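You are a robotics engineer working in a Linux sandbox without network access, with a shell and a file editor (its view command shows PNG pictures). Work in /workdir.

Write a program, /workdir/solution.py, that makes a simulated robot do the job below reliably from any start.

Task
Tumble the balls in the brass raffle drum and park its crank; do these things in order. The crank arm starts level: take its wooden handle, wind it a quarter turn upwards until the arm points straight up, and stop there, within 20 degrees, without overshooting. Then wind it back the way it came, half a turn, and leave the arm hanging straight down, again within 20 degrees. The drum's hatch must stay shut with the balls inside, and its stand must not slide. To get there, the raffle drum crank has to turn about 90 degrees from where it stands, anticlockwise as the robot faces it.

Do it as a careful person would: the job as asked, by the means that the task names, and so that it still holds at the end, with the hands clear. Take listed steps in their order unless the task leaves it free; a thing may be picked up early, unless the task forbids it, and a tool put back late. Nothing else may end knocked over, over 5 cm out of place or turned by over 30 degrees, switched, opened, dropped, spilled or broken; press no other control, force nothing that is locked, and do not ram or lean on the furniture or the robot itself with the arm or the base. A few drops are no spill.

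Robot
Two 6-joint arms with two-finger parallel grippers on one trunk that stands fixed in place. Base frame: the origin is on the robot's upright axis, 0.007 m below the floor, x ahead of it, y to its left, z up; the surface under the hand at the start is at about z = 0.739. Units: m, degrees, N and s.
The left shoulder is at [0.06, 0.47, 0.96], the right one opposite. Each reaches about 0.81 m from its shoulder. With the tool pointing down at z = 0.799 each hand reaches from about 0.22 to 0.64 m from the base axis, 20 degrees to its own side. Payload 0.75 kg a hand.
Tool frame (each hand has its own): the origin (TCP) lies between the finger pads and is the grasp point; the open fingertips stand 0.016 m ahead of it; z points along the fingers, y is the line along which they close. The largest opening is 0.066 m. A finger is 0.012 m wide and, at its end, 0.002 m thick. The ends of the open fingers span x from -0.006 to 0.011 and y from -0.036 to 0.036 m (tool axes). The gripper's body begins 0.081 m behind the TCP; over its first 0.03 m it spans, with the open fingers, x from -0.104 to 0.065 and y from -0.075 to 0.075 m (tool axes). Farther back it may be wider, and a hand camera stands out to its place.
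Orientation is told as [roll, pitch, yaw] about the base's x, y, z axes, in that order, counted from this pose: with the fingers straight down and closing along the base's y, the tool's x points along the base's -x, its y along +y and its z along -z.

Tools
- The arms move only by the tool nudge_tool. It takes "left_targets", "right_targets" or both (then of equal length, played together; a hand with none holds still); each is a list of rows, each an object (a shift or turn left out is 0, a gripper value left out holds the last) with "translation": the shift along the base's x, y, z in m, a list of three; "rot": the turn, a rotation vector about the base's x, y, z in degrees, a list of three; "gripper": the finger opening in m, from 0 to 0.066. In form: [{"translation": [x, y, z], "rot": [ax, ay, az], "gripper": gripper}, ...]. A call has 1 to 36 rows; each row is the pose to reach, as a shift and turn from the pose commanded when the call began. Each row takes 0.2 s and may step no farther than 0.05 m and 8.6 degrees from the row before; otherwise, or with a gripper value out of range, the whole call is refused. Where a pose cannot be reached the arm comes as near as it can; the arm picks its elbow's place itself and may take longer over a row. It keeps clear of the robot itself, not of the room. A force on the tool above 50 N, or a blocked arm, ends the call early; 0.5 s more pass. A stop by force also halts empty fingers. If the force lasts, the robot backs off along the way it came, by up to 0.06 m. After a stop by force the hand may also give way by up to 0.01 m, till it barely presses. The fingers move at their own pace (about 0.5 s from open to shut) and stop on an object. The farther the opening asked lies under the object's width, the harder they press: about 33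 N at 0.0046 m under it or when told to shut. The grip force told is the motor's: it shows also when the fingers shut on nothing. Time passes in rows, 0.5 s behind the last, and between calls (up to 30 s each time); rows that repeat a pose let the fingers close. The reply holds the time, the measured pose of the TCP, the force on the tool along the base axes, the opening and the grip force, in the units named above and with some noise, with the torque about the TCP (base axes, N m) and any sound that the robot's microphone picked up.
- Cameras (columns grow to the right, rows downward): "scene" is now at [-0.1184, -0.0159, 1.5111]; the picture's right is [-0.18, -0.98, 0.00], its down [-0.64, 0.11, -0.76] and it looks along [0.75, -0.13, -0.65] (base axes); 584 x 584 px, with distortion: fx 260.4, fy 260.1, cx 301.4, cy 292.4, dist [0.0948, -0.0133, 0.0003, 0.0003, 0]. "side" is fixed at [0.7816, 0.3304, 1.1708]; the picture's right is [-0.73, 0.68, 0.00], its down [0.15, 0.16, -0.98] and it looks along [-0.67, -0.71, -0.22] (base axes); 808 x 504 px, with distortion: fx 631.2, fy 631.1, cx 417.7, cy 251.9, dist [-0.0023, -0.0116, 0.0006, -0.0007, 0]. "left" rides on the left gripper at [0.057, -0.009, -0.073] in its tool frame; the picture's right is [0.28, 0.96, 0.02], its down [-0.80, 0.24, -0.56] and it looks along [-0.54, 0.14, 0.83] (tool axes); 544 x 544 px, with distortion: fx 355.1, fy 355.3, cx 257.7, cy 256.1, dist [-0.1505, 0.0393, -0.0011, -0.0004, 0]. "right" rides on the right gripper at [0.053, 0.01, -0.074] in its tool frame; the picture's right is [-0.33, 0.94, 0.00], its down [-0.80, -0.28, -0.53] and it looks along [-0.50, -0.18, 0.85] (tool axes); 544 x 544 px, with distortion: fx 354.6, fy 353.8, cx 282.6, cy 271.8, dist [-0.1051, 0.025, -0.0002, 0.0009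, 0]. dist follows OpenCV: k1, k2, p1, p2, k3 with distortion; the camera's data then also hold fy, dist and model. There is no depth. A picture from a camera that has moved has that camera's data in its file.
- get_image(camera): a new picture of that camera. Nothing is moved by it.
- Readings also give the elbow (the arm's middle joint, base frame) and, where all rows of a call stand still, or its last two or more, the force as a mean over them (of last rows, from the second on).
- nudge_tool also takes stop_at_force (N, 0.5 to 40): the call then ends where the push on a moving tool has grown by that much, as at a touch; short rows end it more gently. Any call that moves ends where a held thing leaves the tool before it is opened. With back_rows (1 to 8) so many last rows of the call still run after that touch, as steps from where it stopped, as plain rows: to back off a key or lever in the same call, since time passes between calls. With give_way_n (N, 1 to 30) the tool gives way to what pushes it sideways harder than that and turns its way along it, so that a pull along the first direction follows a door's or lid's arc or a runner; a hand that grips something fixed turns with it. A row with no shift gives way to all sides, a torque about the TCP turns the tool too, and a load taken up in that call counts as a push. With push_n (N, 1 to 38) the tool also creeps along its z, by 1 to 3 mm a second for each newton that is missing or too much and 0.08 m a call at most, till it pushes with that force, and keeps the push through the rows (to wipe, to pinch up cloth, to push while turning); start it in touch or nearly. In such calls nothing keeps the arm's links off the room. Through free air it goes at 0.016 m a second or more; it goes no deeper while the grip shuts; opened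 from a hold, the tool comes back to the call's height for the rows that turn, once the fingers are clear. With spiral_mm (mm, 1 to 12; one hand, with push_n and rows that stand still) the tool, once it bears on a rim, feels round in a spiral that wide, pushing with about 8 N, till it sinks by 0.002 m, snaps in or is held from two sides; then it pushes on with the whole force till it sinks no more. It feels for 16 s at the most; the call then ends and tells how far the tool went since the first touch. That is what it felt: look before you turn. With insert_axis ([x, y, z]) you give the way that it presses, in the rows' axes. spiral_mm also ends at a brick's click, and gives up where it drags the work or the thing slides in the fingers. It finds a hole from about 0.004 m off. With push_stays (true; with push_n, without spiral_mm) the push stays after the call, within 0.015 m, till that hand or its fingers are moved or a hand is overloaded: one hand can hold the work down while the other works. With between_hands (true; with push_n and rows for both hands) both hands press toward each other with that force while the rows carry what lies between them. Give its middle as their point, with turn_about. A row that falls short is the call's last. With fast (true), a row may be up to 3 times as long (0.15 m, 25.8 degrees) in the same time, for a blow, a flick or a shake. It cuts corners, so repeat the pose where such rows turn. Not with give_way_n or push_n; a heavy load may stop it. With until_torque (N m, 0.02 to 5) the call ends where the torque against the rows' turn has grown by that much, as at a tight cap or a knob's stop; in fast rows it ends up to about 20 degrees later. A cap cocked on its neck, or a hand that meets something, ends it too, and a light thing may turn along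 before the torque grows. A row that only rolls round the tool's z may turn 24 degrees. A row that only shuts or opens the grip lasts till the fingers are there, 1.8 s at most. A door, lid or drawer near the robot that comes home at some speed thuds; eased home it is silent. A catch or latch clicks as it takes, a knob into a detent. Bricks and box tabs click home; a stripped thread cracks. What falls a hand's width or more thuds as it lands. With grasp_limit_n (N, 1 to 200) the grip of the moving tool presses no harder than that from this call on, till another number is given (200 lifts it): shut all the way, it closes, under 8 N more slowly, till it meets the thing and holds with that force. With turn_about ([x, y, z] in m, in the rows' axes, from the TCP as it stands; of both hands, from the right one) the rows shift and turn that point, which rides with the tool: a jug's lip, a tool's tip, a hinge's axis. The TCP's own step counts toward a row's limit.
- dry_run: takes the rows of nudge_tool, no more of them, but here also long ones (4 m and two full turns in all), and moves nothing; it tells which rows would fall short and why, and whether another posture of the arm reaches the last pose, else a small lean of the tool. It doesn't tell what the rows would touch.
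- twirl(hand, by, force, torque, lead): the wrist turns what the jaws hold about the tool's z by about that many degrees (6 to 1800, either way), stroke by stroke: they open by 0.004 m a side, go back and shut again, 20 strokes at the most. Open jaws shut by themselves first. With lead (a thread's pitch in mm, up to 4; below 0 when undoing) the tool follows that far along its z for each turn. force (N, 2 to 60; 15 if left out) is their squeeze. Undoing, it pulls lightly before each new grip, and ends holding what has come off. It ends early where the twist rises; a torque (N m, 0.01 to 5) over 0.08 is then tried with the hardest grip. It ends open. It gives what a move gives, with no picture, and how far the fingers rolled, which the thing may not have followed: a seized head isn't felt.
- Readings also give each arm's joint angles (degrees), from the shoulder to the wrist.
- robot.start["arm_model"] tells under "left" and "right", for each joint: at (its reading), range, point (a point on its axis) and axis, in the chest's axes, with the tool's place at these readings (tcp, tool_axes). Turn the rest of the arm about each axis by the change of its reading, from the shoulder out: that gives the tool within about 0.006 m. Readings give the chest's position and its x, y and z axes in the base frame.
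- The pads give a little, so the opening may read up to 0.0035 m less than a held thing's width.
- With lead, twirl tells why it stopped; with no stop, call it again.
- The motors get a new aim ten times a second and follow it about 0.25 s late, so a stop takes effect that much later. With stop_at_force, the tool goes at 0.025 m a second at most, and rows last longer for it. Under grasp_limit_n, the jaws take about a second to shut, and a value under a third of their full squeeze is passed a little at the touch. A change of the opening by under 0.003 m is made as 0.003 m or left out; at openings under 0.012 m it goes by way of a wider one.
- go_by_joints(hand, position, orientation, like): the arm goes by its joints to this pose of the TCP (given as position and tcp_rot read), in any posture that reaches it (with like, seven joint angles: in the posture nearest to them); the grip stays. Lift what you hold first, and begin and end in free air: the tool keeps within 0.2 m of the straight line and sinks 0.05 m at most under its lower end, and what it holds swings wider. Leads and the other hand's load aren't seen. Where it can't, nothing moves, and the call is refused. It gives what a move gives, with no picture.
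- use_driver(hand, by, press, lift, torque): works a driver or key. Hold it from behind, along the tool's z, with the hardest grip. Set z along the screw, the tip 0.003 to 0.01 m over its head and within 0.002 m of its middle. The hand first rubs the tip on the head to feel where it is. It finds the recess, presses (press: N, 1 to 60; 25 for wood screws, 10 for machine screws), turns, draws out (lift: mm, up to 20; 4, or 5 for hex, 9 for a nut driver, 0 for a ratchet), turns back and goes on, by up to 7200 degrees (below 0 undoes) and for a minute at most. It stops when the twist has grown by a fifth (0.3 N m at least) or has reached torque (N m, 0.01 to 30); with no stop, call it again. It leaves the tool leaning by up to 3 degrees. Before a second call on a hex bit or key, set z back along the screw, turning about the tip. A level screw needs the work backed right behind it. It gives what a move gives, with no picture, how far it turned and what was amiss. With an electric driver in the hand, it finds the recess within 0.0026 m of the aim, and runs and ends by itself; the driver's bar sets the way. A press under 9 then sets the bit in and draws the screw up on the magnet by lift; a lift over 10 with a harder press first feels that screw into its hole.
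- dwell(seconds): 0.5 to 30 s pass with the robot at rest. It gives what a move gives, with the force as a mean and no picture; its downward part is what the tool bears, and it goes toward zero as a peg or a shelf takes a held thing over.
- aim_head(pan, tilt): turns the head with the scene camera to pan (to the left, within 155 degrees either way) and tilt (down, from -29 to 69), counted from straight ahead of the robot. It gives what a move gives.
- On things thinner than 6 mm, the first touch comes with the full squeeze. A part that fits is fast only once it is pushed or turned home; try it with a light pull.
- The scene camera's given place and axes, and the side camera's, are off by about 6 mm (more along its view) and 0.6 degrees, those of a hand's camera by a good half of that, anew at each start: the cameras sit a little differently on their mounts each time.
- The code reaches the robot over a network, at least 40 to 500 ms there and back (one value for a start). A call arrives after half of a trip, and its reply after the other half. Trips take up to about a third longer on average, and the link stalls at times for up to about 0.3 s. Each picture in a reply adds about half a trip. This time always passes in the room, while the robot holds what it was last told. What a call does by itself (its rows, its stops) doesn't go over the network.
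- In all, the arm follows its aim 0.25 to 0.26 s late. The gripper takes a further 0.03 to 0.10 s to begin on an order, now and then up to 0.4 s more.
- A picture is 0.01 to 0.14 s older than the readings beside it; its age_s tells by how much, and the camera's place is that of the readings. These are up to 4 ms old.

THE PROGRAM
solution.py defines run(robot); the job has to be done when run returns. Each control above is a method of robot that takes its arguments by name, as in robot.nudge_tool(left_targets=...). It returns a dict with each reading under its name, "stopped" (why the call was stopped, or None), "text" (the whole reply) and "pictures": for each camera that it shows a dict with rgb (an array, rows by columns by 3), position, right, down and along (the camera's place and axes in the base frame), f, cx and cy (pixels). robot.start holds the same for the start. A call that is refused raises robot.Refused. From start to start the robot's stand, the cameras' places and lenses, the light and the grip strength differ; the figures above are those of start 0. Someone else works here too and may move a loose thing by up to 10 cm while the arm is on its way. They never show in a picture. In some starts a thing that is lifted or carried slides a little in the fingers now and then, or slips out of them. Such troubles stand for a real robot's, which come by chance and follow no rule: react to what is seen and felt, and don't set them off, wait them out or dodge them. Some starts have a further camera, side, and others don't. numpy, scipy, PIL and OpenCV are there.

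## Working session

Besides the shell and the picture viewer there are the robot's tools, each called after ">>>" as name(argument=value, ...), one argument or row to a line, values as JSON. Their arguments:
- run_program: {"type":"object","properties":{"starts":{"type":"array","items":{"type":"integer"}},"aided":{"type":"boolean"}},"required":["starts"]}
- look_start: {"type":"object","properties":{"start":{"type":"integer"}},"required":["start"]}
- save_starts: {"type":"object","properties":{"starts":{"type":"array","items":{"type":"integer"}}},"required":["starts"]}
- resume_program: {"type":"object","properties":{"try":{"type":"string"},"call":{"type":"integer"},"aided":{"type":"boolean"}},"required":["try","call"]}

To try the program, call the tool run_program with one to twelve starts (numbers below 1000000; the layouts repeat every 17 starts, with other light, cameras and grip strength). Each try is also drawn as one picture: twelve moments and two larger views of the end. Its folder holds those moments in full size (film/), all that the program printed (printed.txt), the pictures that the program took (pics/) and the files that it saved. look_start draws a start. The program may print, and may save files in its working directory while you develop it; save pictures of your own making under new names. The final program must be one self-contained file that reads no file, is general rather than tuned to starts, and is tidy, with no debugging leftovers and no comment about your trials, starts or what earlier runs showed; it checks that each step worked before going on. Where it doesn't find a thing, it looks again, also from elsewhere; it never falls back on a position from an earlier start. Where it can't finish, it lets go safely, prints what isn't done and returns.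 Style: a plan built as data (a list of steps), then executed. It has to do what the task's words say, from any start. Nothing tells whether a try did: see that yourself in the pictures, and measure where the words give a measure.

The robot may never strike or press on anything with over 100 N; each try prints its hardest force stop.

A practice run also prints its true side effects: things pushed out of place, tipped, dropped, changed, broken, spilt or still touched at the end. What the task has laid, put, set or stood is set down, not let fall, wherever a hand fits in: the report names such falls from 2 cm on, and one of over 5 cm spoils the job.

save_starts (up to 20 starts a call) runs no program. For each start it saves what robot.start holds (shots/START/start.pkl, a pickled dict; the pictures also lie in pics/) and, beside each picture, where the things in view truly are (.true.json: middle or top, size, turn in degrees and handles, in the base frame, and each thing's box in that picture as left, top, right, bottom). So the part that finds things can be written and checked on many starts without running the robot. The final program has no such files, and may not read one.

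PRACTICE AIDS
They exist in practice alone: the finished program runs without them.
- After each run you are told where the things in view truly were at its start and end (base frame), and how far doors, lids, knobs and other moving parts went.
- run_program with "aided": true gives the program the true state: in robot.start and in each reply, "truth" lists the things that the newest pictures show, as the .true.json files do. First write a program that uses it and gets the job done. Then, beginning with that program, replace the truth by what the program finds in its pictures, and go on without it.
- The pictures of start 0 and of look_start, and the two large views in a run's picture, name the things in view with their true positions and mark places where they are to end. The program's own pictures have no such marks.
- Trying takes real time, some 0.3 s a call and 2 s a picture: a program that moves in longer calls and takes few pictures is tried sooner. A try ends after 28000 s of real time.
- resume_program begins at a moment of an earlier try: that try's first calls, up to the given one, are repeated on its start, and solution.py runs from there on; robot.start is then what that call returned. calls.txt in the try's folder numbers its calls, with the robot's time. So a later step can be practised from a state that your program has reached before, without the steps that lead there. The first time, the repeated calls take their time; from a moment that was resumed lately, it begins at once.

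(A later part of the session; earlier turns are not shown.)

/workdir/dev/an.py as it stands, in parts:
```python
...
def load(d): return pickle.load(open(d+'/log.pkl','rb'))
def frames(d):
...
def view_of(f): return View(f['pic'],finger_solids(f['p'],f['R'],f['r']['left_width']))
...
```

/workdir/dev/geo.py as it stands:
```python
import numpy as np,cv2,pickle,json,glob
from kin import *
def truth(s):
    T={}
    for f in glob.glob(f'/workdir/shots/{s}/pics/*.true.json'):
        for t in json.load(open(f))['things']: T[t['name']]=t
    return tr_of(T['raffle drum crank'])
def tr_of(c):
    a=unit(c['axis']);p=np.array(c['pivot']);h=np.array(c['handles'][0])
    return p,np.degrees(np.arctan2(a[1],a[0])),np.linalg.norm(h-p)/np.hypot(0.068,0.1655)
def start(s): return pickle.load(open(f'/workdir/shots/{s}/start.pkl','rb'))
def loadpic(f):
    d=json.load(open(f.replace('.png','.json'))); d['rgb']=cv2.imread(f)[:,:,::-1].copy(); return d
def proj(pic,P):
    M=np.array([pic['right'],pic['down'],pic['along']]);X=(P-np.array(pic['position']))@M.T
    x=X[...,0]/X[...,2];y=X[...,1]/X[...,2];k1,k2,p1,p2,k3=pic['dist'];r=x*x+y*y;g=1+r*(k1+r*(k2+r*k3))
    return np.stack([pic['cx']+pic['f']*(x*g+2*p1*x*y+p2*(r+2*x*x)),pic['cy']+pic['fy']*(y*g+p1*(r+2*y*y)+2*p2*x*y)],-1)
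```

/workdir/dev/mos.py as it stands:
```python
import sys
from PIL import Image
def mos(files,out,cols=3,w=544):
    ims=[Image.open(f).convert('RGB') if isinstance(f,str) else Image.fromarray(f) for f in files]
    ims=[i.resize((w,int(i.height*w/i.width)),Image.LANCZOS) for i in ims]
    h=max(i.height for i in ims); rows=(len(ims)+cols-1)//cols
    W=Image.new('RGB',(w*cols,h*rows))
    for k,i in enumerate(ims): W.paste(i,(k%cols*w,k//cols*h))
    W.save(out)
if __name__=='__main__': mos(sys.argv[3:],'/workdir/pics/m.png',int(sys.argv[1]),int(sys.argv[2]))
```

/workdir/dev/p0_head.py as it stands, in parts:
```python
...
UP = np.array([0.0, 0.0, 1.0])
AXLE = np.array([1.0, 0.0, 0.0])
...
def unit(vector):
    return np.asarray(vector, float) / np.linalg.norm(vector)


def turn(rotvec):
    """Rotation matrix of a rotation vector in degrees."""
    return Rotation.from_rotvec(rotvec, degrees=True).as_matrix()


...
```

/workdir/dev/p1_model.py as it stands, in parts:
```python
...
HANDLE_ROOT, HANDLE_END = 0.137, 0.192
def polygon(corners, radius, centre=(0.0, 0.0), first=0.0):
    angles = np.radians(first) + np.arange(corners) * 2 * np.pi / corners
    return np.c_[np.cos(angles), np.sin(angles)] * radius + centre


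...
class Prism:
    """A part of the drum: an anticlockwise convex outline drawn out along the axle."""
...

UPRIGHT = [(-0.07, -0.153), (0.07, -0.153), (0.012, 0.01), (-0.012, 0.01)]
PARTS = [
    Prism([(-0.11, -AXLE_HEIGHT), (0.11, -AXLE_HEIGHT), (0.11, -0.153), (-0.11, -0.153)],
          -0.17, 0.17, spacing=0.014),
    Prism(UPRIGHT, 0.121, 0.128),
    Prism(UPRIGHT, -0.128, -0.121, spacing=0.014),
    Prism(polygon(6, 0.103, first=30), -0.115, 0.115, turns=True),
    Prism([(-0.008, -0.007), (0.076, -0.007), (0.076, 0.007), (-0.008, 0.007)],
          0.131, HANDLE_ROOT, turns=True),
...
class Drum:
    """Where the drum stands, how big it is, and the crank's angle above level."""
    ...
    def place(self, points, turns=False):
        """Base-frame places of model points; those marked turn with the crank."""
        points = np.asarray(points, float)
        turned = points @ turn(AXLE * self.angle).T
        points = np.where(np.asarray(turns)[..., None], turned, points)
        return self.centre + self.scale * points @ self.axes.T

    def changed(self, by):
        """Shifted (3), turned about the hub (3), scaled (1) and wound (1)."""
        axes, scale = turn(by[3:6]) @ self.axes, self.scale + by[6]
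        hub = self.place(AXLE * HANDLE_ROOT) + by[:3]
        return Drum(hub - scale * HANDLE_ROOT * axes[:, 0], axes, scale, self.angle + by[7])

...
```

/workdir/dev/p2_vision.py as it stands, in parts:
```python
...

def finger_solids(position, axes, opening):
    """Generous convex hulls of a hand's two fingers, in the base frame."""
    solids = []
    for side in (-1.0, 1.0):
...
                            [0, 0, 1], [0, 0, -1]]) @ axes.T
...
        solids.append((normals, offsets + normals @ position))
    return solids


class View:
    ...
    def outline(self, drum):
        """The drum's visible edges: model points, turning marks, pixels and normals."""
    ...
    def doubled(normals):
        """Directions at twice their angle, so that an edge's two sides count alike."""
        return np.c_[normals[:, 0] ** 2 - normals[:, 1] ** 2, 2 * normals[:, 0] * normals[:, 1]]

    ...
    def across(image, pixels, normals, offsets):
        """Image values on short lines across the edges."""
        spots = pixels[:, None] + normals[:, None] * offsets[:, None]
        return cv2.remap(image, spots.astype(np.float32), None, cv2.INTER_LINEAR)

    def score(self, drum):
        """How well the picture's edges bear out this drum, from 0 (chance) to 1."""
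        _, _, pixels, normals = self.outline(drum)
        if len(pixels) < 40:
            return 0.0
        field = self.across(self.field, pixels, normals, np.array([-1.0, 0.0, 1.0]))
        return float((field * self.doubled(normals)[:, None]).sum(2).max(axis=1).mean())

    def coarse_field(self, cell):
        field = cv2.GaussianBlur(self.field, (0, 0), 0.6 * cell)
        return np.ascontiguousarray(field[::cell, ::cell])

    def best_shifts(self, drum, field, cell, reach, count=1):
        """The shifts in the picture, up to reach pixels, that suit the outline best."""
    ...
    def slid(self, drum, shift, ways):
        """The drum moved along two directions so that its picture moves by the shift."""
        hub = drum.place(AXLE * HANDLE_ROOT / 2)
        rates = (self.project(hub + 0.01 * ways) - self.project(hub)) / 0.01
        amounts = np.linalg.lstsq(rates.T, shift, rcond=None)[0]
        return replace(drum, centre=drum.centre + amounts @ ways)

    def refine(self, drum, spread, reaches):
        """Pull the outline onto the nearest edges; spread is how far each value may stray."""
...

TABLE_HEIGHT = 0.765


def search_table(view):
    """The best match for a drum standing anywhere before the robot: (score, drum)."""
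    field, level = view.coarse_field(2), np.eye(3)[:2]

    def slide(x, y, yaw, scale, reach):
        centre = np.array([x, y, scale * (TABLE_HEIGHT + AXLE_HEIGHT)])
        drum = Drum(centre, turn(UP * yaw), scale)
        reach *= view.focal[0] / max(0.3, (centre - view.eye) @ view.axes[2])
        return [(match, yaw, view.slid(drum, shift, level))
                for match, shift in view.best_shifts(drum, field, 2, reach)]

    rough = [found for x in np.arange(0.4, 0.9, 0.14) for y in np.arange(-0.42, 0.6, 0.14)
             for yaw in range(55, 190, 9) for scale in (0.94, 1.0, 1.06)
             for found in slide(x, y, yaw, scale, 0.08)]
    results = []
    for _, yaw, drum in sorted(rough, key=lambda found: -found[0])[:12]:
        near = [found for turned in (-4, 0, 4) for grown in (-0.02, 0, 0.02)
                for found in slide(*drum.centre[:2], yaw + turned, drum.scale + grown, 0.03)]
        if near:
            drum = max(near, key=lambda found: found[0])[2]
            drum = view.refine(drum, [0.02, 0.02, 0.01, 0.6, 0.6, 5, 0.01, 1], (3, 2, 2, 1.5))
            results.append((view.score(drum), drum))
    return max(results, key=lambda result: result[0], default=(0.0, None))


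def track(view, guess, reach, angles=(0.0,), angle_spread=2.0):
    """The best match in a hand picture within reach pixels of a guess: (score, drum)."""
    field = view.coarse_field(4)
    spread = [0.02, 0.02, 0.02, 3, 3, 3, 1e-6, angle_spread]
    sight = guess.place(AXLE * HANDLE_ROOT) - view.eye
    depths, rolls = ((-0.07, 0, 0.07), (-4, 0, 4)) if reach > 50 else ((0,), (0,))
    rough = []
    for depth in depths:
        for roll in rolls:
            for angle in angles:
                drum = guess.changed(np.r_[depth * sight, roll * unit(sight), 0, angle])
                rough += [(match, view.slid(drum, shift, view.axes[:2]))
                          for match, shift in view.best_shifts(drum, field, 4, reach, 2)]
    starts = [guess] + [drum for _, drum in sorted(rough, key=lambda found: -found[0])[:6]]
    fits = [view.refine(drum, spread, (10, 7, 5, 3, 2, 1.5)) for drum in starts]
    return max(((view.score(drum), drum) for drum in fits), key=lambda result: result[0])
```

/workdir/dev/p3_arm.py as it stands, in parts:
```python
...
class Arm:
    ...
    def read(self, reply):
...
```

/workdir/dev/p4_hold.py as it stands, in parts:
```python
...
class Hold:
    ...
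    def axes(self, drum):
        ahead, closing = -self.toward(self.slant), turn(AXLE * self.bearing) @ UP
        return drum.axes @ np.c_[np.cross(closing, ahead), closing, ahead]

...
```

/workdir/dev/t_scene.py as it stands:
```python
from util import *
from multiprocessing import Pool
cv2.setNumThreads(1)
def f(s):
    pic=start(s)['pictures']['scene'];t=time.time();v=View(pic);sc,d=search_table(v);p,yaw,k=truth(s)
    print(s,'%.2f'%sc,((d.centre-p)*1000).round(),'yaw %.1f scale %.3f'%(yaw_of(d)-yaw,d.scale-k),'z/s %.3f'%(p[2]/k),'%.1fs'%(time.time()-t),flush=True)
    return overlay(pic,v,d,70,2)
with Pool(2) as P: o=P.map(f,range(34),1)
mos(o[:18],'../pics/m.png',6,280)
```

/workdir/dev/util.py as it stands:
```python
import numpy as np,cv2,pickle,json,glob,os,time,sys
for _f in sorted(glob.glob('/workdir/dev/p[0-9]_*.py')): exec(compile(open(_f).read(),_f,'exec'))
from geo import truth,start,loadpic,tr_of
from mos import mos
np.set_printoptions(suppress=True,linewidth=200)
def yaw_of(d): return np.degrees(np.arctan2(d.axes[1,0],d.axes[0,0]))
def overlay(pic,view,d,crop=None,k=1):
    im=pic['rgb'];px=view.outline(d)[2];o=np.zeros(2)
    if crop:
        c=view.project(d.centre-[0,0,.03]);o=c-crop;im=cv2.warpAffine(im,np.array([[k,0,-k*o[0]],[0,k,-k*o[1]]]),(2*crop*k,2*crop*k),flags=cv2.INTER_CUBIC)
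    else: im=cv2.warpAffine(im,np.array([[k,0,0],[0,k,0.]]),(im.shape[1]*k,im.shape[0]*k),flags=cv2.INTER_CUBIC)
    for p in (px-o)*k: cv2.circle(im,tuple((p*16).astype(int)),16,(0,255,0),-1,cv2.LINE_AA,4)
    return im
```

View /workdir/pics/m.png

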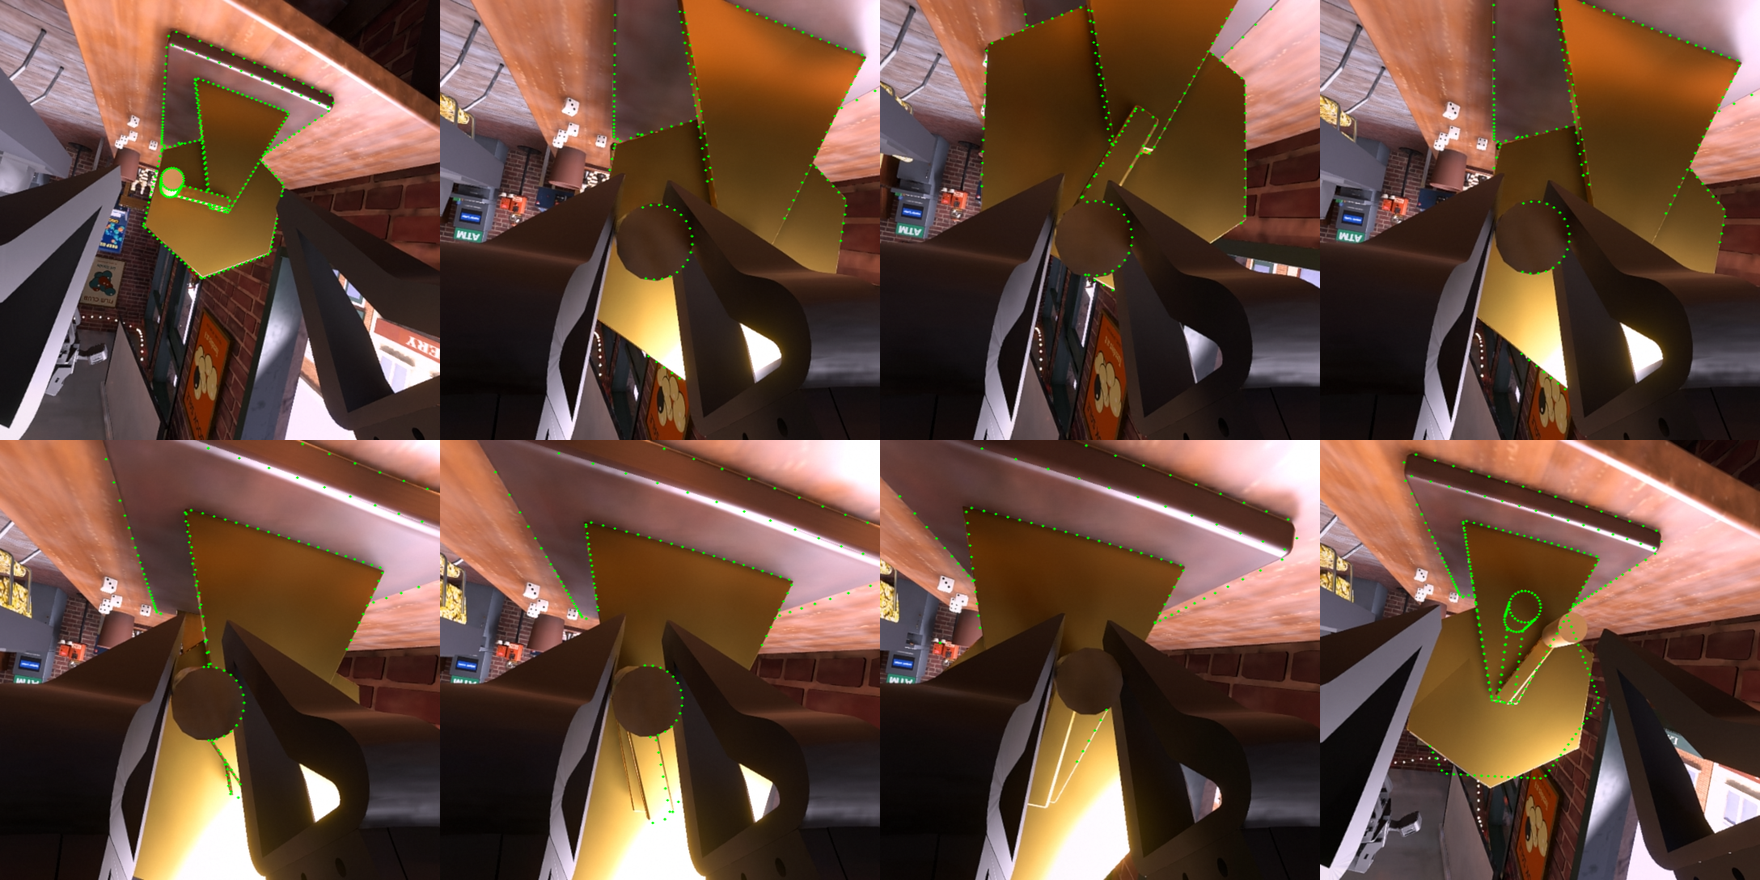

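```bash
cd /workdir/dev; cat > drift.py <<'E'
from an import *
for d in sys.argv[1:]:
    st,L=load(d);D0=Drum(**[e for e in L if e['kind']=='hold'][0]['drum']);o=[];t0=None
    for i,f in enumerate(frames(d)):
        if f['r']['left_width']>0.04 or not f['c']: continue
        s=Drum(**f['fit']);hub=f['p']+D0.axes@s.axes.T@(s.place(AXLE*.165)-f['p'])
        p,yaw,k=tr_of(f['c']);A=turn(UP*yaw);th=np.array(f['c']['handles'][0]);ang=f['c']['now']-90
        thub=th-A@turn(AXLE*ang)@[0,.068*k,0]
        o.append(np.r_[(ang+180)%360-180,(hub-thub)@A*1000,(f['p']-th)@A*1000])
    o=np.array(o);o[:,1:]-=o[0,1:];print(d,'scale',D0.scale,k);print(o[::2].T.round().astype(int))
E
python3 drift.py ../runs/007_start{4,11,13,2}
```

```text
../runs/007_start4 scale 1.0521836094647536 1.0620870607532629
[[  1  19  40  64  84  66  52  35  18  -3 -23 -37 -60 -86]
 [  0   0   0   0   0   1   1   0   0   1   1   0   5   7]
 [  0   0   1   2   3   3   1   1   1   1   0  -2  -2   0]
 [  0  -1  -3  -3  -3  -3  -1  -1  -1   0   1   1   6  10]
 [  0  -1  -3  -2  -2   1   2   2   3   5   8  10  11  10]
 [  0   0   0   0   1   3   2   1   0   0  -5 -18 -27 -32]
 [  0  -1  -3  -5  -3  -2  -1  -1  -1   0  -1 -10 -16 -17]]
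../runs/007_start11 scale 1.0558921416462177 1.060924725649938
[[ -1   9  29  51  70  88  66  47  30  17   7  -3 -18 -30 -42 -53 -74]
 [  0   0  -2   1   3   4   3   1  -3   0  -1  -1  -2  -1  -1   0   2]
 [  0   0  -1   0   1   2   1   1  -1   0  -1  -1  -1  -1  -2  -1  -1]
 [  0   0  -1   0   1   3   1   0   0   0   0   0   0  -1  -1  -1   0]
 [  0   0   0   0   1   2   2   1   1   1   0   2   2   3   3   7   7]
 [  0  -3  -5  -4  -7  -8  -9  -7  -4  -1   0   0   0   0   0  -6 -10]
 [  0  -1   0   1   1   2   1   0   0   0   0   0   0   0   0  -1   0]]
../runs/007_start13 scale 1.0392223489991599 1.0507180265286056
[[  1  10  26  48  67  85  66  45  26   4 -17 -36 -55 -75 -88]
 [  0   1   1   1   1   2   1   1   1   0   0   0  -1   0   0]
 [  0   0   1   1   1   2   1   1   1   1   0   0   0   0   0]
 [  0   0   0   0   1   1   1   0  -1   0   0   0   0   0   1]
 [  0   1   1   1   1   1   1   1   1   0   1   1   0   0   0]
 [  0  -2  -2  -1  -2  -6  -2   2   6   7   5   5   3   0  -3]
 [  0   0   0   0  -1   0   0   1   1   1   1   1   1   0   1]]
../runs/007_start2 scale 0.9343336300199772 0.9269532720869582
[[   1   15   34   60   80   77   62   46   35   17   -2  -20  -38  -56  -80 -118]
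 [   0    0    0    1    0    0    2    1    0    2    0    1    1    0    3    2]
 [   0   -1   -1    0   -1   -1   -1   -1   -1   -1    0    0    1    0    4    0]
 [   0   -1   -1   -3   -4   -3   -3   -2   -1   -1    0    0    1    0   -1   -1]
 [   0    1    0    1    0    1    1    1    1    2    3    3    3    3    7   11]
 [   0    0   -1   -1   -1   -1   -1   -1    0   -1    0    0    0    0   -1    2]
 [   0   -2    3    3    2   -2    0    3    2    2    1   -2   -5   -7   -3   -2]]
```

```bash
cd /workdir/dev; cat > shape.py <<'E'
import util
from an import *
from multiprocessing import Pool
cv2.setNumThreads(1)
X=dict(bt=-.153,ub=.07,ut=.012,uz=.01,uo=.128,ui=.121,R=.103,L=.115,a0=-.008,aw=.007,ai=.131,ao=.137,hr=.011,he=.192,cr=.068)
def setup(x):
    globals().update(x)
    U=[(-ub,bt),(ub,bt),(ut,uz),(-ut,uz)]
    util.HANDLE_RADIUS=hr;util.HANDLE_ROOT=ao;util.HANDLE_END=he;util.CRANK_RADIUS=cr
    util.PARTS[:]=[Prism([(-.11,-.17),(.11,-.17),(.11,bt),(-.11,bt)],-.17,.17,spacing=.014),Prism(U,ui,uo),Prism(U,-uo,-ui,spacing=.014),Prism(polygon(6,R,first=30),-L,L,turns=True),
      Prism([(a0,-aw),(.076,-aw),(.076,aw),(a0,aw)],ai,ao,turns=True),Prism(polygon(28,hr,(cr,0)),ao,he,turns=True,smooth=True)]
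D=[]
for d in sys.argv[1:]:
    for i,f in enumerate(frames(d)):
        if f['c'] and (i<3 or i%5==0):
            s=Drum(**f['fit']);ang=(f['c']['now']+90)%360-180;k=tr_of(f['c'])[2]
            if abs(ang-s.angle)>4: continue
            v=view_of(f);s=replace(s,centre=v.eye+(s.centre-v.eye)*k/s.scale,scale=k)
            D.append([v,s,ang])
SP=[.02,.02,.02,3,3,3,1e-6,3]
def ev(x):
    setup(x);t=[];e=[]
    for v,s,a in D:
        s=v.refine(s,SP,(5,3,2,1.5));_,_,px,n=v.outline(s)
        t.append((v.across(v.field,px,n,np.array([-.5,0,.5]))*v.doubled(n)[:,None]).sum(2).mean());e.append(s.angle-a)
    return np.mean(t),np.std(e)
print(len(D),ev(X))
with Pool(2) as P:
  for rnd in range(3):
    for k in X:
        st=np.array([-2,-1,-.4,0,.4,1,2])*(0.0002 if k=='hr' else 0.0007)
        r=np.array(P.map(ev,[dict(X,**{k:X[k]+s}) for s in st]))
        X[k]=round(float(X[k]+st[r[:,0].argmax()]),5)
    print(X,ev(X),flush=True)
E
time OMP_NUM_THREADS=1 python3 shape.py ../runs/007_start{4,11,13,2}
```

```text
39 (np.float64(0.5669799342340784), np.float64(1.0505057384438117))
{'bt': -0.1516, 'ub': 0.07028, 'ut': 0.01172, 'uz': 0.00972, 'uo': 0.12828, 'ui': 0.12128, 'R': 0.1016, 'L': 0.11472, 'a0': -0.008, 'aw': 0.0063, 'ai': 0.13128, 'ao': 0.13728, 'hr': 0.01108, 'he': 0.19172, 'cr': 0.06828} (np.float64(0.61253262032032), np.float64(0.592229006578145))
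{'bt': -0.15188, 'ub': 0.07098, 'ut': 0.012, 'uz': 0.01, 'uo': 0.128, 'ui': 0.12156, 'R': 0.1016, 'L': 0.11472, 'a0': -0.008, 'aw': 0.0063, 'ai': 0.13128, 'ao': 0.137, 'hr': 0.01108, 'he': 0.19172, 'cr': 0.06828} (np.float64(0.6206522174791623), np.float64(0.6704796667043216))
{'bt': -0.15216, 'ub': 0.07098, 'ut': 0.012, 'uz': 0.01028, 'uo': 0.128, 'ui': 0.12156, 'R': 0.1016, 'L': 0.11472, 'a0': -0.008, 'aw': 0.0063, 'ai': 0.13128, 'ao': 0.137, 'hr': 0.01108, 'he': 0.19172, 'cr': 0.06856} (np.float64(0.6215731326859116), np.float64(0.6278798664779497))
real	1m33.272s
user	2m41.100s
sys	0m0.387s
```

```bash
cd /workdir/dev; python3 - <<'E'
s=open('p1_model.py').read()
s=s.replace("(-0.07, -0.153), (0.07, -0.153)","(-0.071, -0.152), (0.071, -0.152)").replace("-0.153","-0.152").replace("0.121","0.122").replace("0.103","0.1016")
s=s.replace("[(-0.008, -0.007), (0.076, -0.007), (0.076, 0.007), (-0.008, 0.007)]","[(-0.008, -0.0063), (0.076, -0.0063), (0.076, 0.0063), (-0.008, 0.0063)]")
open('p1_model.py','w').write(s)

s=open('p2_vision.py').read()
i=s.index('    def score(');j=s.index('    def coarse_field')
s=s[:i]+'''    def support(self, drum, slack=1):
        """How well the picture bears out each visible edge point, 1 at best."""
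        _, _, pixels, normals = self.outline(drum)
        if len(pixels) < FEWEST_POINTS:
            return np.zeros(1)
        field = self.across(self.field, pixels, normals, np.arange(-slack, slack + 1.0))
        return (field * self.doubled(normals)[:, None]).sum(2).max(axis=1)

    def evidence(self, drum, slack=1):
        """Support beyond chance, summed so that hiding an edge gains nothing."""
        return float((self.support(drum, slack) - 0.1 - 0.05 * slack).sum())

'''+s[j:]
s=s.replace("len(pixels) < 40","len(pixels) < FEWEST_POINTS").replace("def finger_solids","FEWEST_POINTS = 30\nTABLE_HEIGHT = 0.765        # at scale 1: the table and the drum vary in size together\n\n\ndef finger_solids").replace("TABLE_HEIGHT = 0.765\n\n\n","")
s=s.replace("results.append((view.score(drum), drum))","results.append((view.support(drum).mean(), drum))")
s=s.replace("def search_table(view):","def search_table(view, angle):").replace("Drum(centre, turn(UP * yaw), scale)","Drum(centre, turn(UP * yaw), scale, angle)")
i=s.index('def track(')
s=s[:i]+'''def track(view, guess, reach, sweep):
    """The best match in a hand picture near a guess: (score, drum).

    It is sought within reach pixels, with the crank within sweep degrees.
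    """
    field = view.coarse_field(4)
    spread = [0.02, 0.02, 0.02, 3, 3, 3, 1e-6, 4]
    sight = guess.place(AXLE * HANDLE_ROOT) - view.eye
    depths, rolls = ((-0.12, -0.06, 0, 0.06, 0.12), (-5, 0, 5)) if reach > 50 else ((0,), (0,))
    rough = []
    for depth in depths:
        for roll in rolls:
            drum = guess.changed(np.r_[depth * sight, roll * unit(sight), 0, 0])
            rough += [(match, view.slid(drum, shift, view.axes[:2]))
                      for match, shift in view.best_shifts(drum, field, 4, reach, 3)]
    starts = [guess] + [drum for _, drum in sorted(rough, key=lambda found: -found[0])[:8]]
    best = max((view.refine(drum, spread, (10, 7, 5, 3, 2, 1.5)) for drum in starts),
               key=view.evidence)
    wound = [replace(best, angle=guess.angle + by) for by in np.arange(-sweep, sweep + 1, 1.5)]
    wound.sort(key=lambda drum: -view.evidence(drum, 4))
    best = max([best] + [view.refine(drum, spread, (5, 3, 2, 1.5)) for drum in [guess] + wound[:3]],
               key=view.evidence)
    return view.support(best).mean(), best


'''
open('p2_vision.py','w').write(s)
s=open('t_scene.py').read().replace("search_table(v)","search_table(v,0.)");open('t_scene.py','w').write(s)
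E
cat > t_track.py <<'E'
from an import *
from multiprocessing import Pool
cv2.setNumThreads(1)
def f(d):
    rng=np.random.default_rng(0);o=[];g=None;t=time.time()
    for i,f in enumerate(frames(d)):
        if not f['c']: continue
        ang=(f['c']['now']+90)%360-180
        g=replace(Drum(**f['guess']),angle=ang+(rng.uniform(-8,8) if i else 0))
        sc,g=track(view_of(f),g,110 if i==0 else 30,15);o.append((sc,g.angle-ang))
    o=np.array(o);print(d,'score min %.2f med %.2f'%(o[:,0].min(),np.median(o[:,0])),'angle err',o[:,1].min().round(1),o[:,1].max().round(1),'at',np.abs(o[:,1]).argmax(),'%.2fs'%((time.time()-t)/len(o)),flush=True)
with Pool(2) as P: P.map(f,sys.argv[1:],1)
E
OMP_NUM_THREADS=1 python3 t_track.py ../runs/007_start{4,11,13,2}
```

```text
../runs/007_start4 score min 0.42 med 0.67 angle err -1.0 5.1 at 13 0.20s
../runs/007_start11 score min 0.46 med 0.70 angle err -0.5 3.9 at 16 0.19s
../runs/007_start13 score min 0.24 med 0.72 angle err -7.4 3.7 at 12 0.19s
../runs/007_start2 score min 0.56 med 0.72 angle err -2.2 1.0 at 33 0.19s
```

```bash
cd /workdir/dev; wc -l *.py; cat p0_head.py p1_model.py p2_vision.py
```

```text
   29 an.py
    9 an2.py
   22 ba.py
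   10 drift.py
   47 exp1.py
   28 exp2.py
   15 facet.py
   17 geo.py
   30 hook.py
   38 kin.py
   18 kp.py
   10 mos.py
   34 p0_head.py
  112 p1_model.py
  190 p2_vision.py
  115 p3_arm.py
  120 p4_hold.py
   91 p5_job.py
   26 reach.py
   34 shape.py
   11 t_plan.py
    9 t_scene.py
   12 t_track.py
   13 util.py
 1040 total
"""Wind the raffle drum's crank up a quarter turn, then back down half a turn.

The drum is found by matching the edges of a solid model, first in the head
camera and then in the hand camera.  The hand holds the wooden handle lightly
and winds in short steps, measuring the crank against its stand after each.
"""
from dataclasses import dataclass, replace

import cv2
import numpy as np
from scipy.spatial.transform import Rotation

UP = np.array([0.0, 0.0, 1.0])
AXLE = np.array([1.0, 0.0, 0.0])
TOOL_DOWN = np.diag([-1.0, 1.0, -1.0])


class Failure(Exception):
    """A step of the plan could not be done."""


def unit(vector):
    return np.asarray(vector, float) / np.linalg.norm(vector)


def turn(rotvec):
    """Rotation matrix of a rotation vector in degrees."""
    return Rotation.from_rotvec(rotvec, degrees=True).as_matrix()


def rotvec_of(matrix):
    return Rotation.from_matrix(matrix).as_rotvec(degrees=True)


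# ---------------------------------------------------------------- the drum
# Drum axes: x along the axle toward the crank, y to the right of one who faces
# the crank, z up; the origin is the middle of the axle.  Sizes are at scale 1.

AXLE_HEIGHT = 0.17
CRANK_RADIUS = 0.068
HANDLE_RADIUS = 0.011
HANDLE_ROOT, HANDLE_END = 0.137, 0.192


def polygon(corners, radius, centre=(0.0, 0.0), first=0.0):
    angles = np.radians(first) + np.arange(corners) * 2 * np.pi / corners
    return np.c_[np.cos(angles), np.sin(angles)] * radius + centre


def hidden_by(solid, eye, points):
    """Which points a convex solid (normals @ p <= offsets) hides from the eye."""
    normals, offsets = solid
    rate = (points - eye) @ normals.T
    rate[np.abs(rate) < 1e-9] = 1e-9
    crossing = (offsets - normals @ eye) / rate
    enter = np.where(rate < 0, crossing, 0.0).max(axis=1)
    leave = np.where(rate > 0, crossing, 1.0).min(axis=1)
    return np.maximum(enter, 0.0) < np.minimum(leave, 1.0)


def sample_edges(edges, spacing):
    """Evenly spread points on straight edges, and the edge's direction at each."""
    points, tangents = [], []
    for start, end in edges:
        count = max(1, round(np.linalg.norm(end - start) / spacing))
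        points.append(start + np.outer((np.arange(count) + 0.5) / count, end - start))
        tangents.append(np.tile(unit(end - start), (count, 1)))
    return np.vstack(points), np.vstack(tangents)


class Prism:
    """A part of the drum: an anticlockwise convex outline drawn out along the axle."""

    def __init__(self, outline, back, front, turns=False, smooth=False, spacing=0.007):
        outline = np.array(outline, float)
        rear, face = (np.c_[np.full(len(outline), x), outline] for x in (back, front))
        edges = [pair for ring in (rear, face) for pair in zip(ring, np.roll(ring, -1, 0))]
        if not smooth:
            edges += zip(rear, face)
        self.turns = turns
        self.points, self.tangents = sample_edges(edges, spacing)
        sides = np.cross(np.roll(face, -1, 0) - face, AXLE)
        sides /= np.linalg.norm(sides, axis=1, keepdims=True)
        offsets = np.r_[(sides * face).sum(axis=1), front, -back]
        self.solid = np.vstack([sides, AXLE, -AXLE]), offsets - 0.0002


UPRIGHT = [(-0.071, -0.152), (0.071, -0.152), (0.012, 0.01), (-0.012, 0.01)]
PARTS = [
    Prism([(-0.11, -AXLE_HEIGHT), (0.11, -AXLE_HEIGHT), (0.11, -0.152), (-0.11, -0.152)],
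          -0.17, 0.17, spacing=0.014),
    Prism(UPRIGHT, 0.122, 0.128),
    Prism(UPRIGHT, -0.128, -0.122, spacing=0.014),
    Prism(polygon(6, 0.1016, first=30), -0.115, 0.115, turns=True),
    Prism([(-0.008, -0.0063), (0.076, -0.0063), (0.076, 0.0063), (-0.008, 0.0063)],
          0.131, HANDLE_ROOT, turns=True),
    Prism(polygon(28, HANDLE_RADIUS, (CRANK_RADIUS, 0.0)), HANDLE_ROOT, HANDLE_END,
          turns=True, smooth=True),
]


@dataclass(frozen=True)
class Drum:
    """Where the drum stands, how big it is, and the crank's angle above level."""
    centre: np.ndarray
    axes: np.ndarray
    scale: float
    angle: float = 0.0

    def place(self, points, turns=False):
        """Base-frame places of model points; those marked turn with the crank."""
        points = np.asarray(points, float)
        turned = points @ turn(AXLE * self.angle).T
        points = np.where(np.asarray(turns)[..., None], turned, points)
        return self.centre + self.scale * points @ self.axes.T

    def changed(self, by):
        """Shifted (3), turned about the hub (3), scaled (1) and wound (1)."""
        axes, scale = turn(by[3:6]) @ self.axes, self.scale + by[6]
        hub = self.place(AXLE * HANDLE_ROOT) + by[:3]
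        return Drum(hub - scale * HANDLE_ROOT * axes[:, 0], axes, scale, self.angle + by[7])

    def edges(self, eye):
        """Model points, directions and turning marks of the edges seen from the eye."""
        fixed_eye = self.axes.T @ (eye - self.centre) / self.scale
        wound = turn(AXLE * self.angle)
        turning_eye = wound.T @ fixed_eye
        away = turning_eye[1:] - (CRANK_RADIUS, 0.0)
        spread = np.arccos(min(1.0, HANDLE_RADIUS / np.linalg.norm(away)))
        rims = [polygon(1, HANDLE_RADIUS, (CRANK_RADIUS, 0.0),
                        np.degrees(np.arctan2(away[1], away[0]) + side))[0]
                for side in (-spread, spread)]
        flanks = [(np.r_[HANDLE_ROOT, rim], np.r_[HANDLE_END, rim]) for rim in rims]
        groups = [(part.points, part.tangents, part.turns) for part in PARTS]
        groups.append((*sample_edges(flanks, 0.005), True))
        points = np.vstack([group[0] for group in groups])
        tangents = np.vstack([group[1] for group in groups])
        turns = np.concatenate([np.full(len(group[0]), group[2]) for group in groups])
        fixed = np.where(turns[:, None], points @ wound.T, points)
        seen = np.ones(len(points), bool)
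        for part in PARTS:
            view = (turning_eye, fixed @ wound) if part.turns else (fixed_eye, fixed)
            seen &= ~hidden_by(part.solid, *view)
        return points[seen], tangents[seen], turns[seen]


# ---------------------------------------------------------------- seeing

FEWEST_POINTS = 30
TABLE_HEIGHT = 0.765        # at scale 1: the table and the drum vary in size together


def finger_solids(position, axes, opening):
    """Generous convex hulls of a hand's two fingers, in the base frame."""
    solids = []
    for side in (-1.0, 1.0):
        normals = np.array([[0, -side, -0.06], [0, side, 0.33], [1, 0, 0.3], [-1, 0, 0.3],
                            [0, 0, 1], [0, 0, -1]]) @ axes.T
        offsets = [-opening / 2, 0.012 + opening / 2, 0.014, 0.014, 0.019, 0.07]
        solids.append((normals, offsets + normals @ position))
    return solids


class View:
    """One picture with its camera model and its edge directions."""

    def __init__(self, picture, occluders=()):
        self.eye = np.array(picture["position"], float)
        self.axes = np.array([picture[key] for key in ("right", "down", "along")], float)
        self.focal = np.array([picture["f"], picture.get("fy", picture["f"])])
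        self.middle = np.array([picture["cx"], picture["cy"]])
        self.dist = picture.get("dist", np.zeros(5))
        self.occluders = occluders
        tones = np.log(np.asarray(picture["rgb"], np.float32) + 25.0)
        tones = cv2.GaussianBlur(tones, (0, 0), 0.8)
        self.size = np.array(tones.shape[1::-1])
        gx, gy = (cv2.Scharr(tones, cv2.CV_32F, *d) / 32 for d in ((1, 0), (0, 1)))
        xx, yy, xy = (gx * gx).sum(2), (gy * gy).sum(2), (gx * gy).sum(2)
        self.tensor = np.dstack([xx - yy, 2 * xy, xx + yy])
        floor = 0.0003 + 0.5 * cv2.GaussianBlur(xx + yy, (0, 0), 4)
        self.field = self.tensor[..., :2] / (xx + yy + floor)[..., None]

    def project(self, points):
        local = (points - self.eye) @ self.axes.T
        x, y = np.clip(local[..., :2] / np.maximum(local[..., 2:], 1e-3), -2, 2).T
        k1, k2, p1, p2, k3 = self.dist
        r = x * x + y * y
        gain = 1 + r * (k1 + r * (k2 + r * k3))
        bent = np.stack([x * gain + 2 * p1 * x * y + p2 * (r + 2 * x * x),
                         y * gain + p1 * (r + 2 * y * y) + 2 * p2 * x * y], axis=-1)
        return bent * self.focal + self.middle

    def outline(self, drum):
        """The drum's visible edges: model points, turning marks, pixels and normals."""
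        points, tangents, turns = drum.edges(self.eye)
        places = drum.place(points, turns)
        pixels = self.project(places)
        along = self.project(drum.place(points + 0.001 * tangents, turns)) - pixels
        normals = along[:, ::-1] * (1, -1) / (np.linalg.norm(along, axis=1)[:, None] + 1e-9)
        seen = ((pixels > 3) & (pixels < self.size - 4)).all(axis=1)
        for solid in self.occluders:
            seen &= ~hidden_by(solid, self.eye, places)
        return points[seen], turns[seen], pixels[seen], normals[seen]

    @staticmethod
    def doubled(normals):
        """Directions at twice their angle, so that an edge's two sides count alike."""
        return np.c_[normals[:, 0] ** 2 - normals[:, 1] ** 2, 2 * normals[:, 0] * normals[:, 1]]

    @staticmethod
    def across(image, pixels, normals, offsets):
        """Image values on short lines across the edges."""
        spots = pixels[:, None] + normals[:, None] * offsets[:, None]
        return cv2.remap(image, spots.astype(np.float32), None, cv2.INTER_LINEAR)

    def support(self, drum, slack=1):
        """How well the picture bears out each visible edge point, 1 at best."""
        _, _, pixels, normals = self.outline(drum)
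        if len(pixels) < FEWEST_POINTS:
            return np.zeros(1)
        field = self.across(self.field, pixels, normals, np.arange(-slack, slack + 1.0))
        return (field * self.doubled(normals)[:, None]).sum(2).max(axis=1)

    def evidence(self, drum, slack=1):
        """Support beyond chance, summed so that hiding an edge gains nothing."""
        return float((self.support(drum, slack) - 0.1 - 0.05 * slack).sum())

    def coarse_field(self, cell):
        field = cv2.GaussianBlur(self.field, (0, 0), 0.6 * cell)
        return np.ascontiguousarray(field[::cell, ::cell])

    def best_shifts(self, drum, field, cell, reach, count=1):
        """The shifts in the picture, up to reach pixels, that suit the outline best."""
        _, _, pixels, normals = self.outline(drum)
        if len(pixels) < FEWEST_POINTS:
            return []
        cells = np.rint(pixels / cell).astype(int)
        low, margin = cells.min(axis=0), int(np.ceil(reach / cell))
        span = cells.max(axis=0) - low + 1
        template = np.zeros((span[1], span[0], 2), np.float32)
        np.add.at(template, tuple((cells - low).T[::-1]), self.doubled(normals))
        window = cv2.warpAffine(field, np.c_[np.eye(2), margin - low],
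                                tuple(int(n) for n in span + 2 * margin),
                                flags=cv2.INTER_NEAREST)
        match = cv2.matchTemplate(window, template, cv2.TM_CCORR) / np.sqrt(len(pixels))
        peaks = np.argwhere(match >= cv2.dilate(match, np.ones((5, 5))))
        peaks = sorted(peaks, key=lambda peak: -match[tuple(peak)])[:count]
        return [(match[tuple(peak)], (peak[::-1] - margin) * cell) for peak in peaks]

    def slid(self, drum, shift, ways):
        """The drum moved along two directions so that its picture moves by the shift."""
        hub = drum.place(AXLE * HANDLE_ROOT / 2)
        rates = (self.project(hub + 0.01 * ways) - self.project(hub)) / 0.01
        amounts = np.linalg.lstsq(rates.T, shift, rcond=None)[0]
        return replace(drum, centre=drum.centre + amounts @ ways)

    def refine(self, drum, spread, reaches):
        """Pull the outline onto the nearest edges; spread is how far each value may stray."""
        spread = np.asarray(spread, float)
        change = np.zeros(8)
        for reach in reaches:
            points, turns, pixels, normals = self.outline(drum.changed(change * spread))
            if len(pixels) < FEWEST_POINTS:
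                break
            offsets = np.arange(-2 * reach, 2 * reach + 0.1, 0.5)
            doubled = self.doubled(normals)[:, None]
            tensor = self.across(self.tensor, pixels, normals, offsets)
            power = (tensor[..., :2] * doubled).sum(2) + tensor[..., 2]
            merit = (self.across(self.field, pixels, normals, offsets) * doubled).sum(2)
            peak = (power >= np.roll(power, 1, 1)) & (power >= np.roll(power, -1, 1))
            peak[:, [0, -1]] = False
            peak &= power > 1.7 * tensor[..., 2]
            merit = np.where(peak, merit, 0.0) * np.exp(-0.5 * (offsets / reach) ** 2)
            gaps, trust = offsets[merit.argmax(axis=1)], merit.max(axis=1)
            moved = [self.project(drum.changed((change + step) * spread).place(points, turns))
                     for step in 0.01 * np.eye(8)]
            rates = np.array([((m - pixels) * normals).sum(axis=1) / 0.01 for m in moved]).T
            step = np.zeros(8)
            for width in (reach, 0.6 * reach, 0.4 * reach, 0.4 * reach):
                weights = trust / (1 + ((gaps - rates @ step) / width) ** 2) / reach
                step = np.linalg.solve((rates.T * weights) @ rates + np.eye(8),
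                                       (rates.T * weights) @ gaps - change)
            change += step
        return drum.changed(change * spread)


def search_table(view, angle):
    """The best match for a drum standing anywhere before the robot: (score, drum)."""
    field, level = view.coarse_field(2), np.eye(3)[:2]

    def slide(x, y, yaw, scale, reach):
        centre = np.array([x, y, scale * (TABLE_HEIGHT + AXLE_HEIGHT)])
        drum = Drum(centre, turn(UP * yaw), scale, angle)
        reach *= view.focal[0] / max(0.3, (centre - view.eye) @ view.axes[2])
        return [(match, yaw, view.slid(drum, shift, level))
                for match, shift in view.best_shifts(drum, field, 2, reach)]

    rough = [found for x in np.arange(0.4, 0.9, 0.14) for y in np.arange(-0.42, 0.6, 0.14)
             for yaw in range(55, 190, 9) for scale in (0.94, 1.0, 1.06)
             for found in slide(x, y, yaw, scale, 0.08)]
    results = []
    for _, yaw, drum in sorted(rough, key=lambda found: -found[0])[:12]:
        near = [found for turned in (-4, 0, 4) for grown in (-0.02, 0, 0.02)
                for found in slide(*drum.centre[:2], yaw + turned, drum.scale + grown, 0.03)]
        if near:
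            drum = max(near, key=lambda found: found[0])[2]
            drum = view.refine(drum, [0.02, 0.02, 0.01, 0.6, 0.6, 5, 0.01, 1], (3, 2, 2, 1.5))
            results.append((view.support(drum).mean(), drum))
    return max(results, key=lambda result: result[0], default=(0.0, None))


def track(view, guess, reach, sweep):
    """The best match in a hand picture near a guess: (score, drum).

    It is sought within reach pixels, with the crank within sweep degrees.
    """
    field = view.coarse_field(4)
    spread = [0.02, 0.02, 0.02, 3, 3, 3, 1e-6, 4]
    sight = guess.place(AXLE * HANDLE_ROOT) - view.eye
    depths, rolls = ((-0.12, -0.06, 0, 0.06, 0.12), (-5, 0, 5)) if reach > 50 else ((0,), (0,))
    rough = []
    for depth in depths:
        for roll in rolls:
            drum = guess.changed(np.r_[depth * sight, roll * unit(sight), 0, 0])
            rough += [(match, view.slid(drum, shift, view.axes[:2]))
                      for match, shift in view.best_shifts(drum, field, 4, reach, 3)]
    starts = [guess] + [drum for _, drum in sorted(rough, key=lambda found: -found[0])[:8]]
    best = max((view.refine(drum, spread, (10, 7, 5, 3, 2, 1.5)) for drum in starts),
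               key=view.evidence)
    wound = [replace(best, angle=guess.angle + by) for by in np.arange(-sweep, sweep + 1, 1.5)]
    wound.sort(key=lambda drum: -view.evidence(drum, 4))
    best = max([best] + [view.refine(drum, spread, (5, 3, 2, 1.5)) for drum in [guess] + wound[:3]],
               key=view.evidence)
    return view.support(best).mean(), best
```

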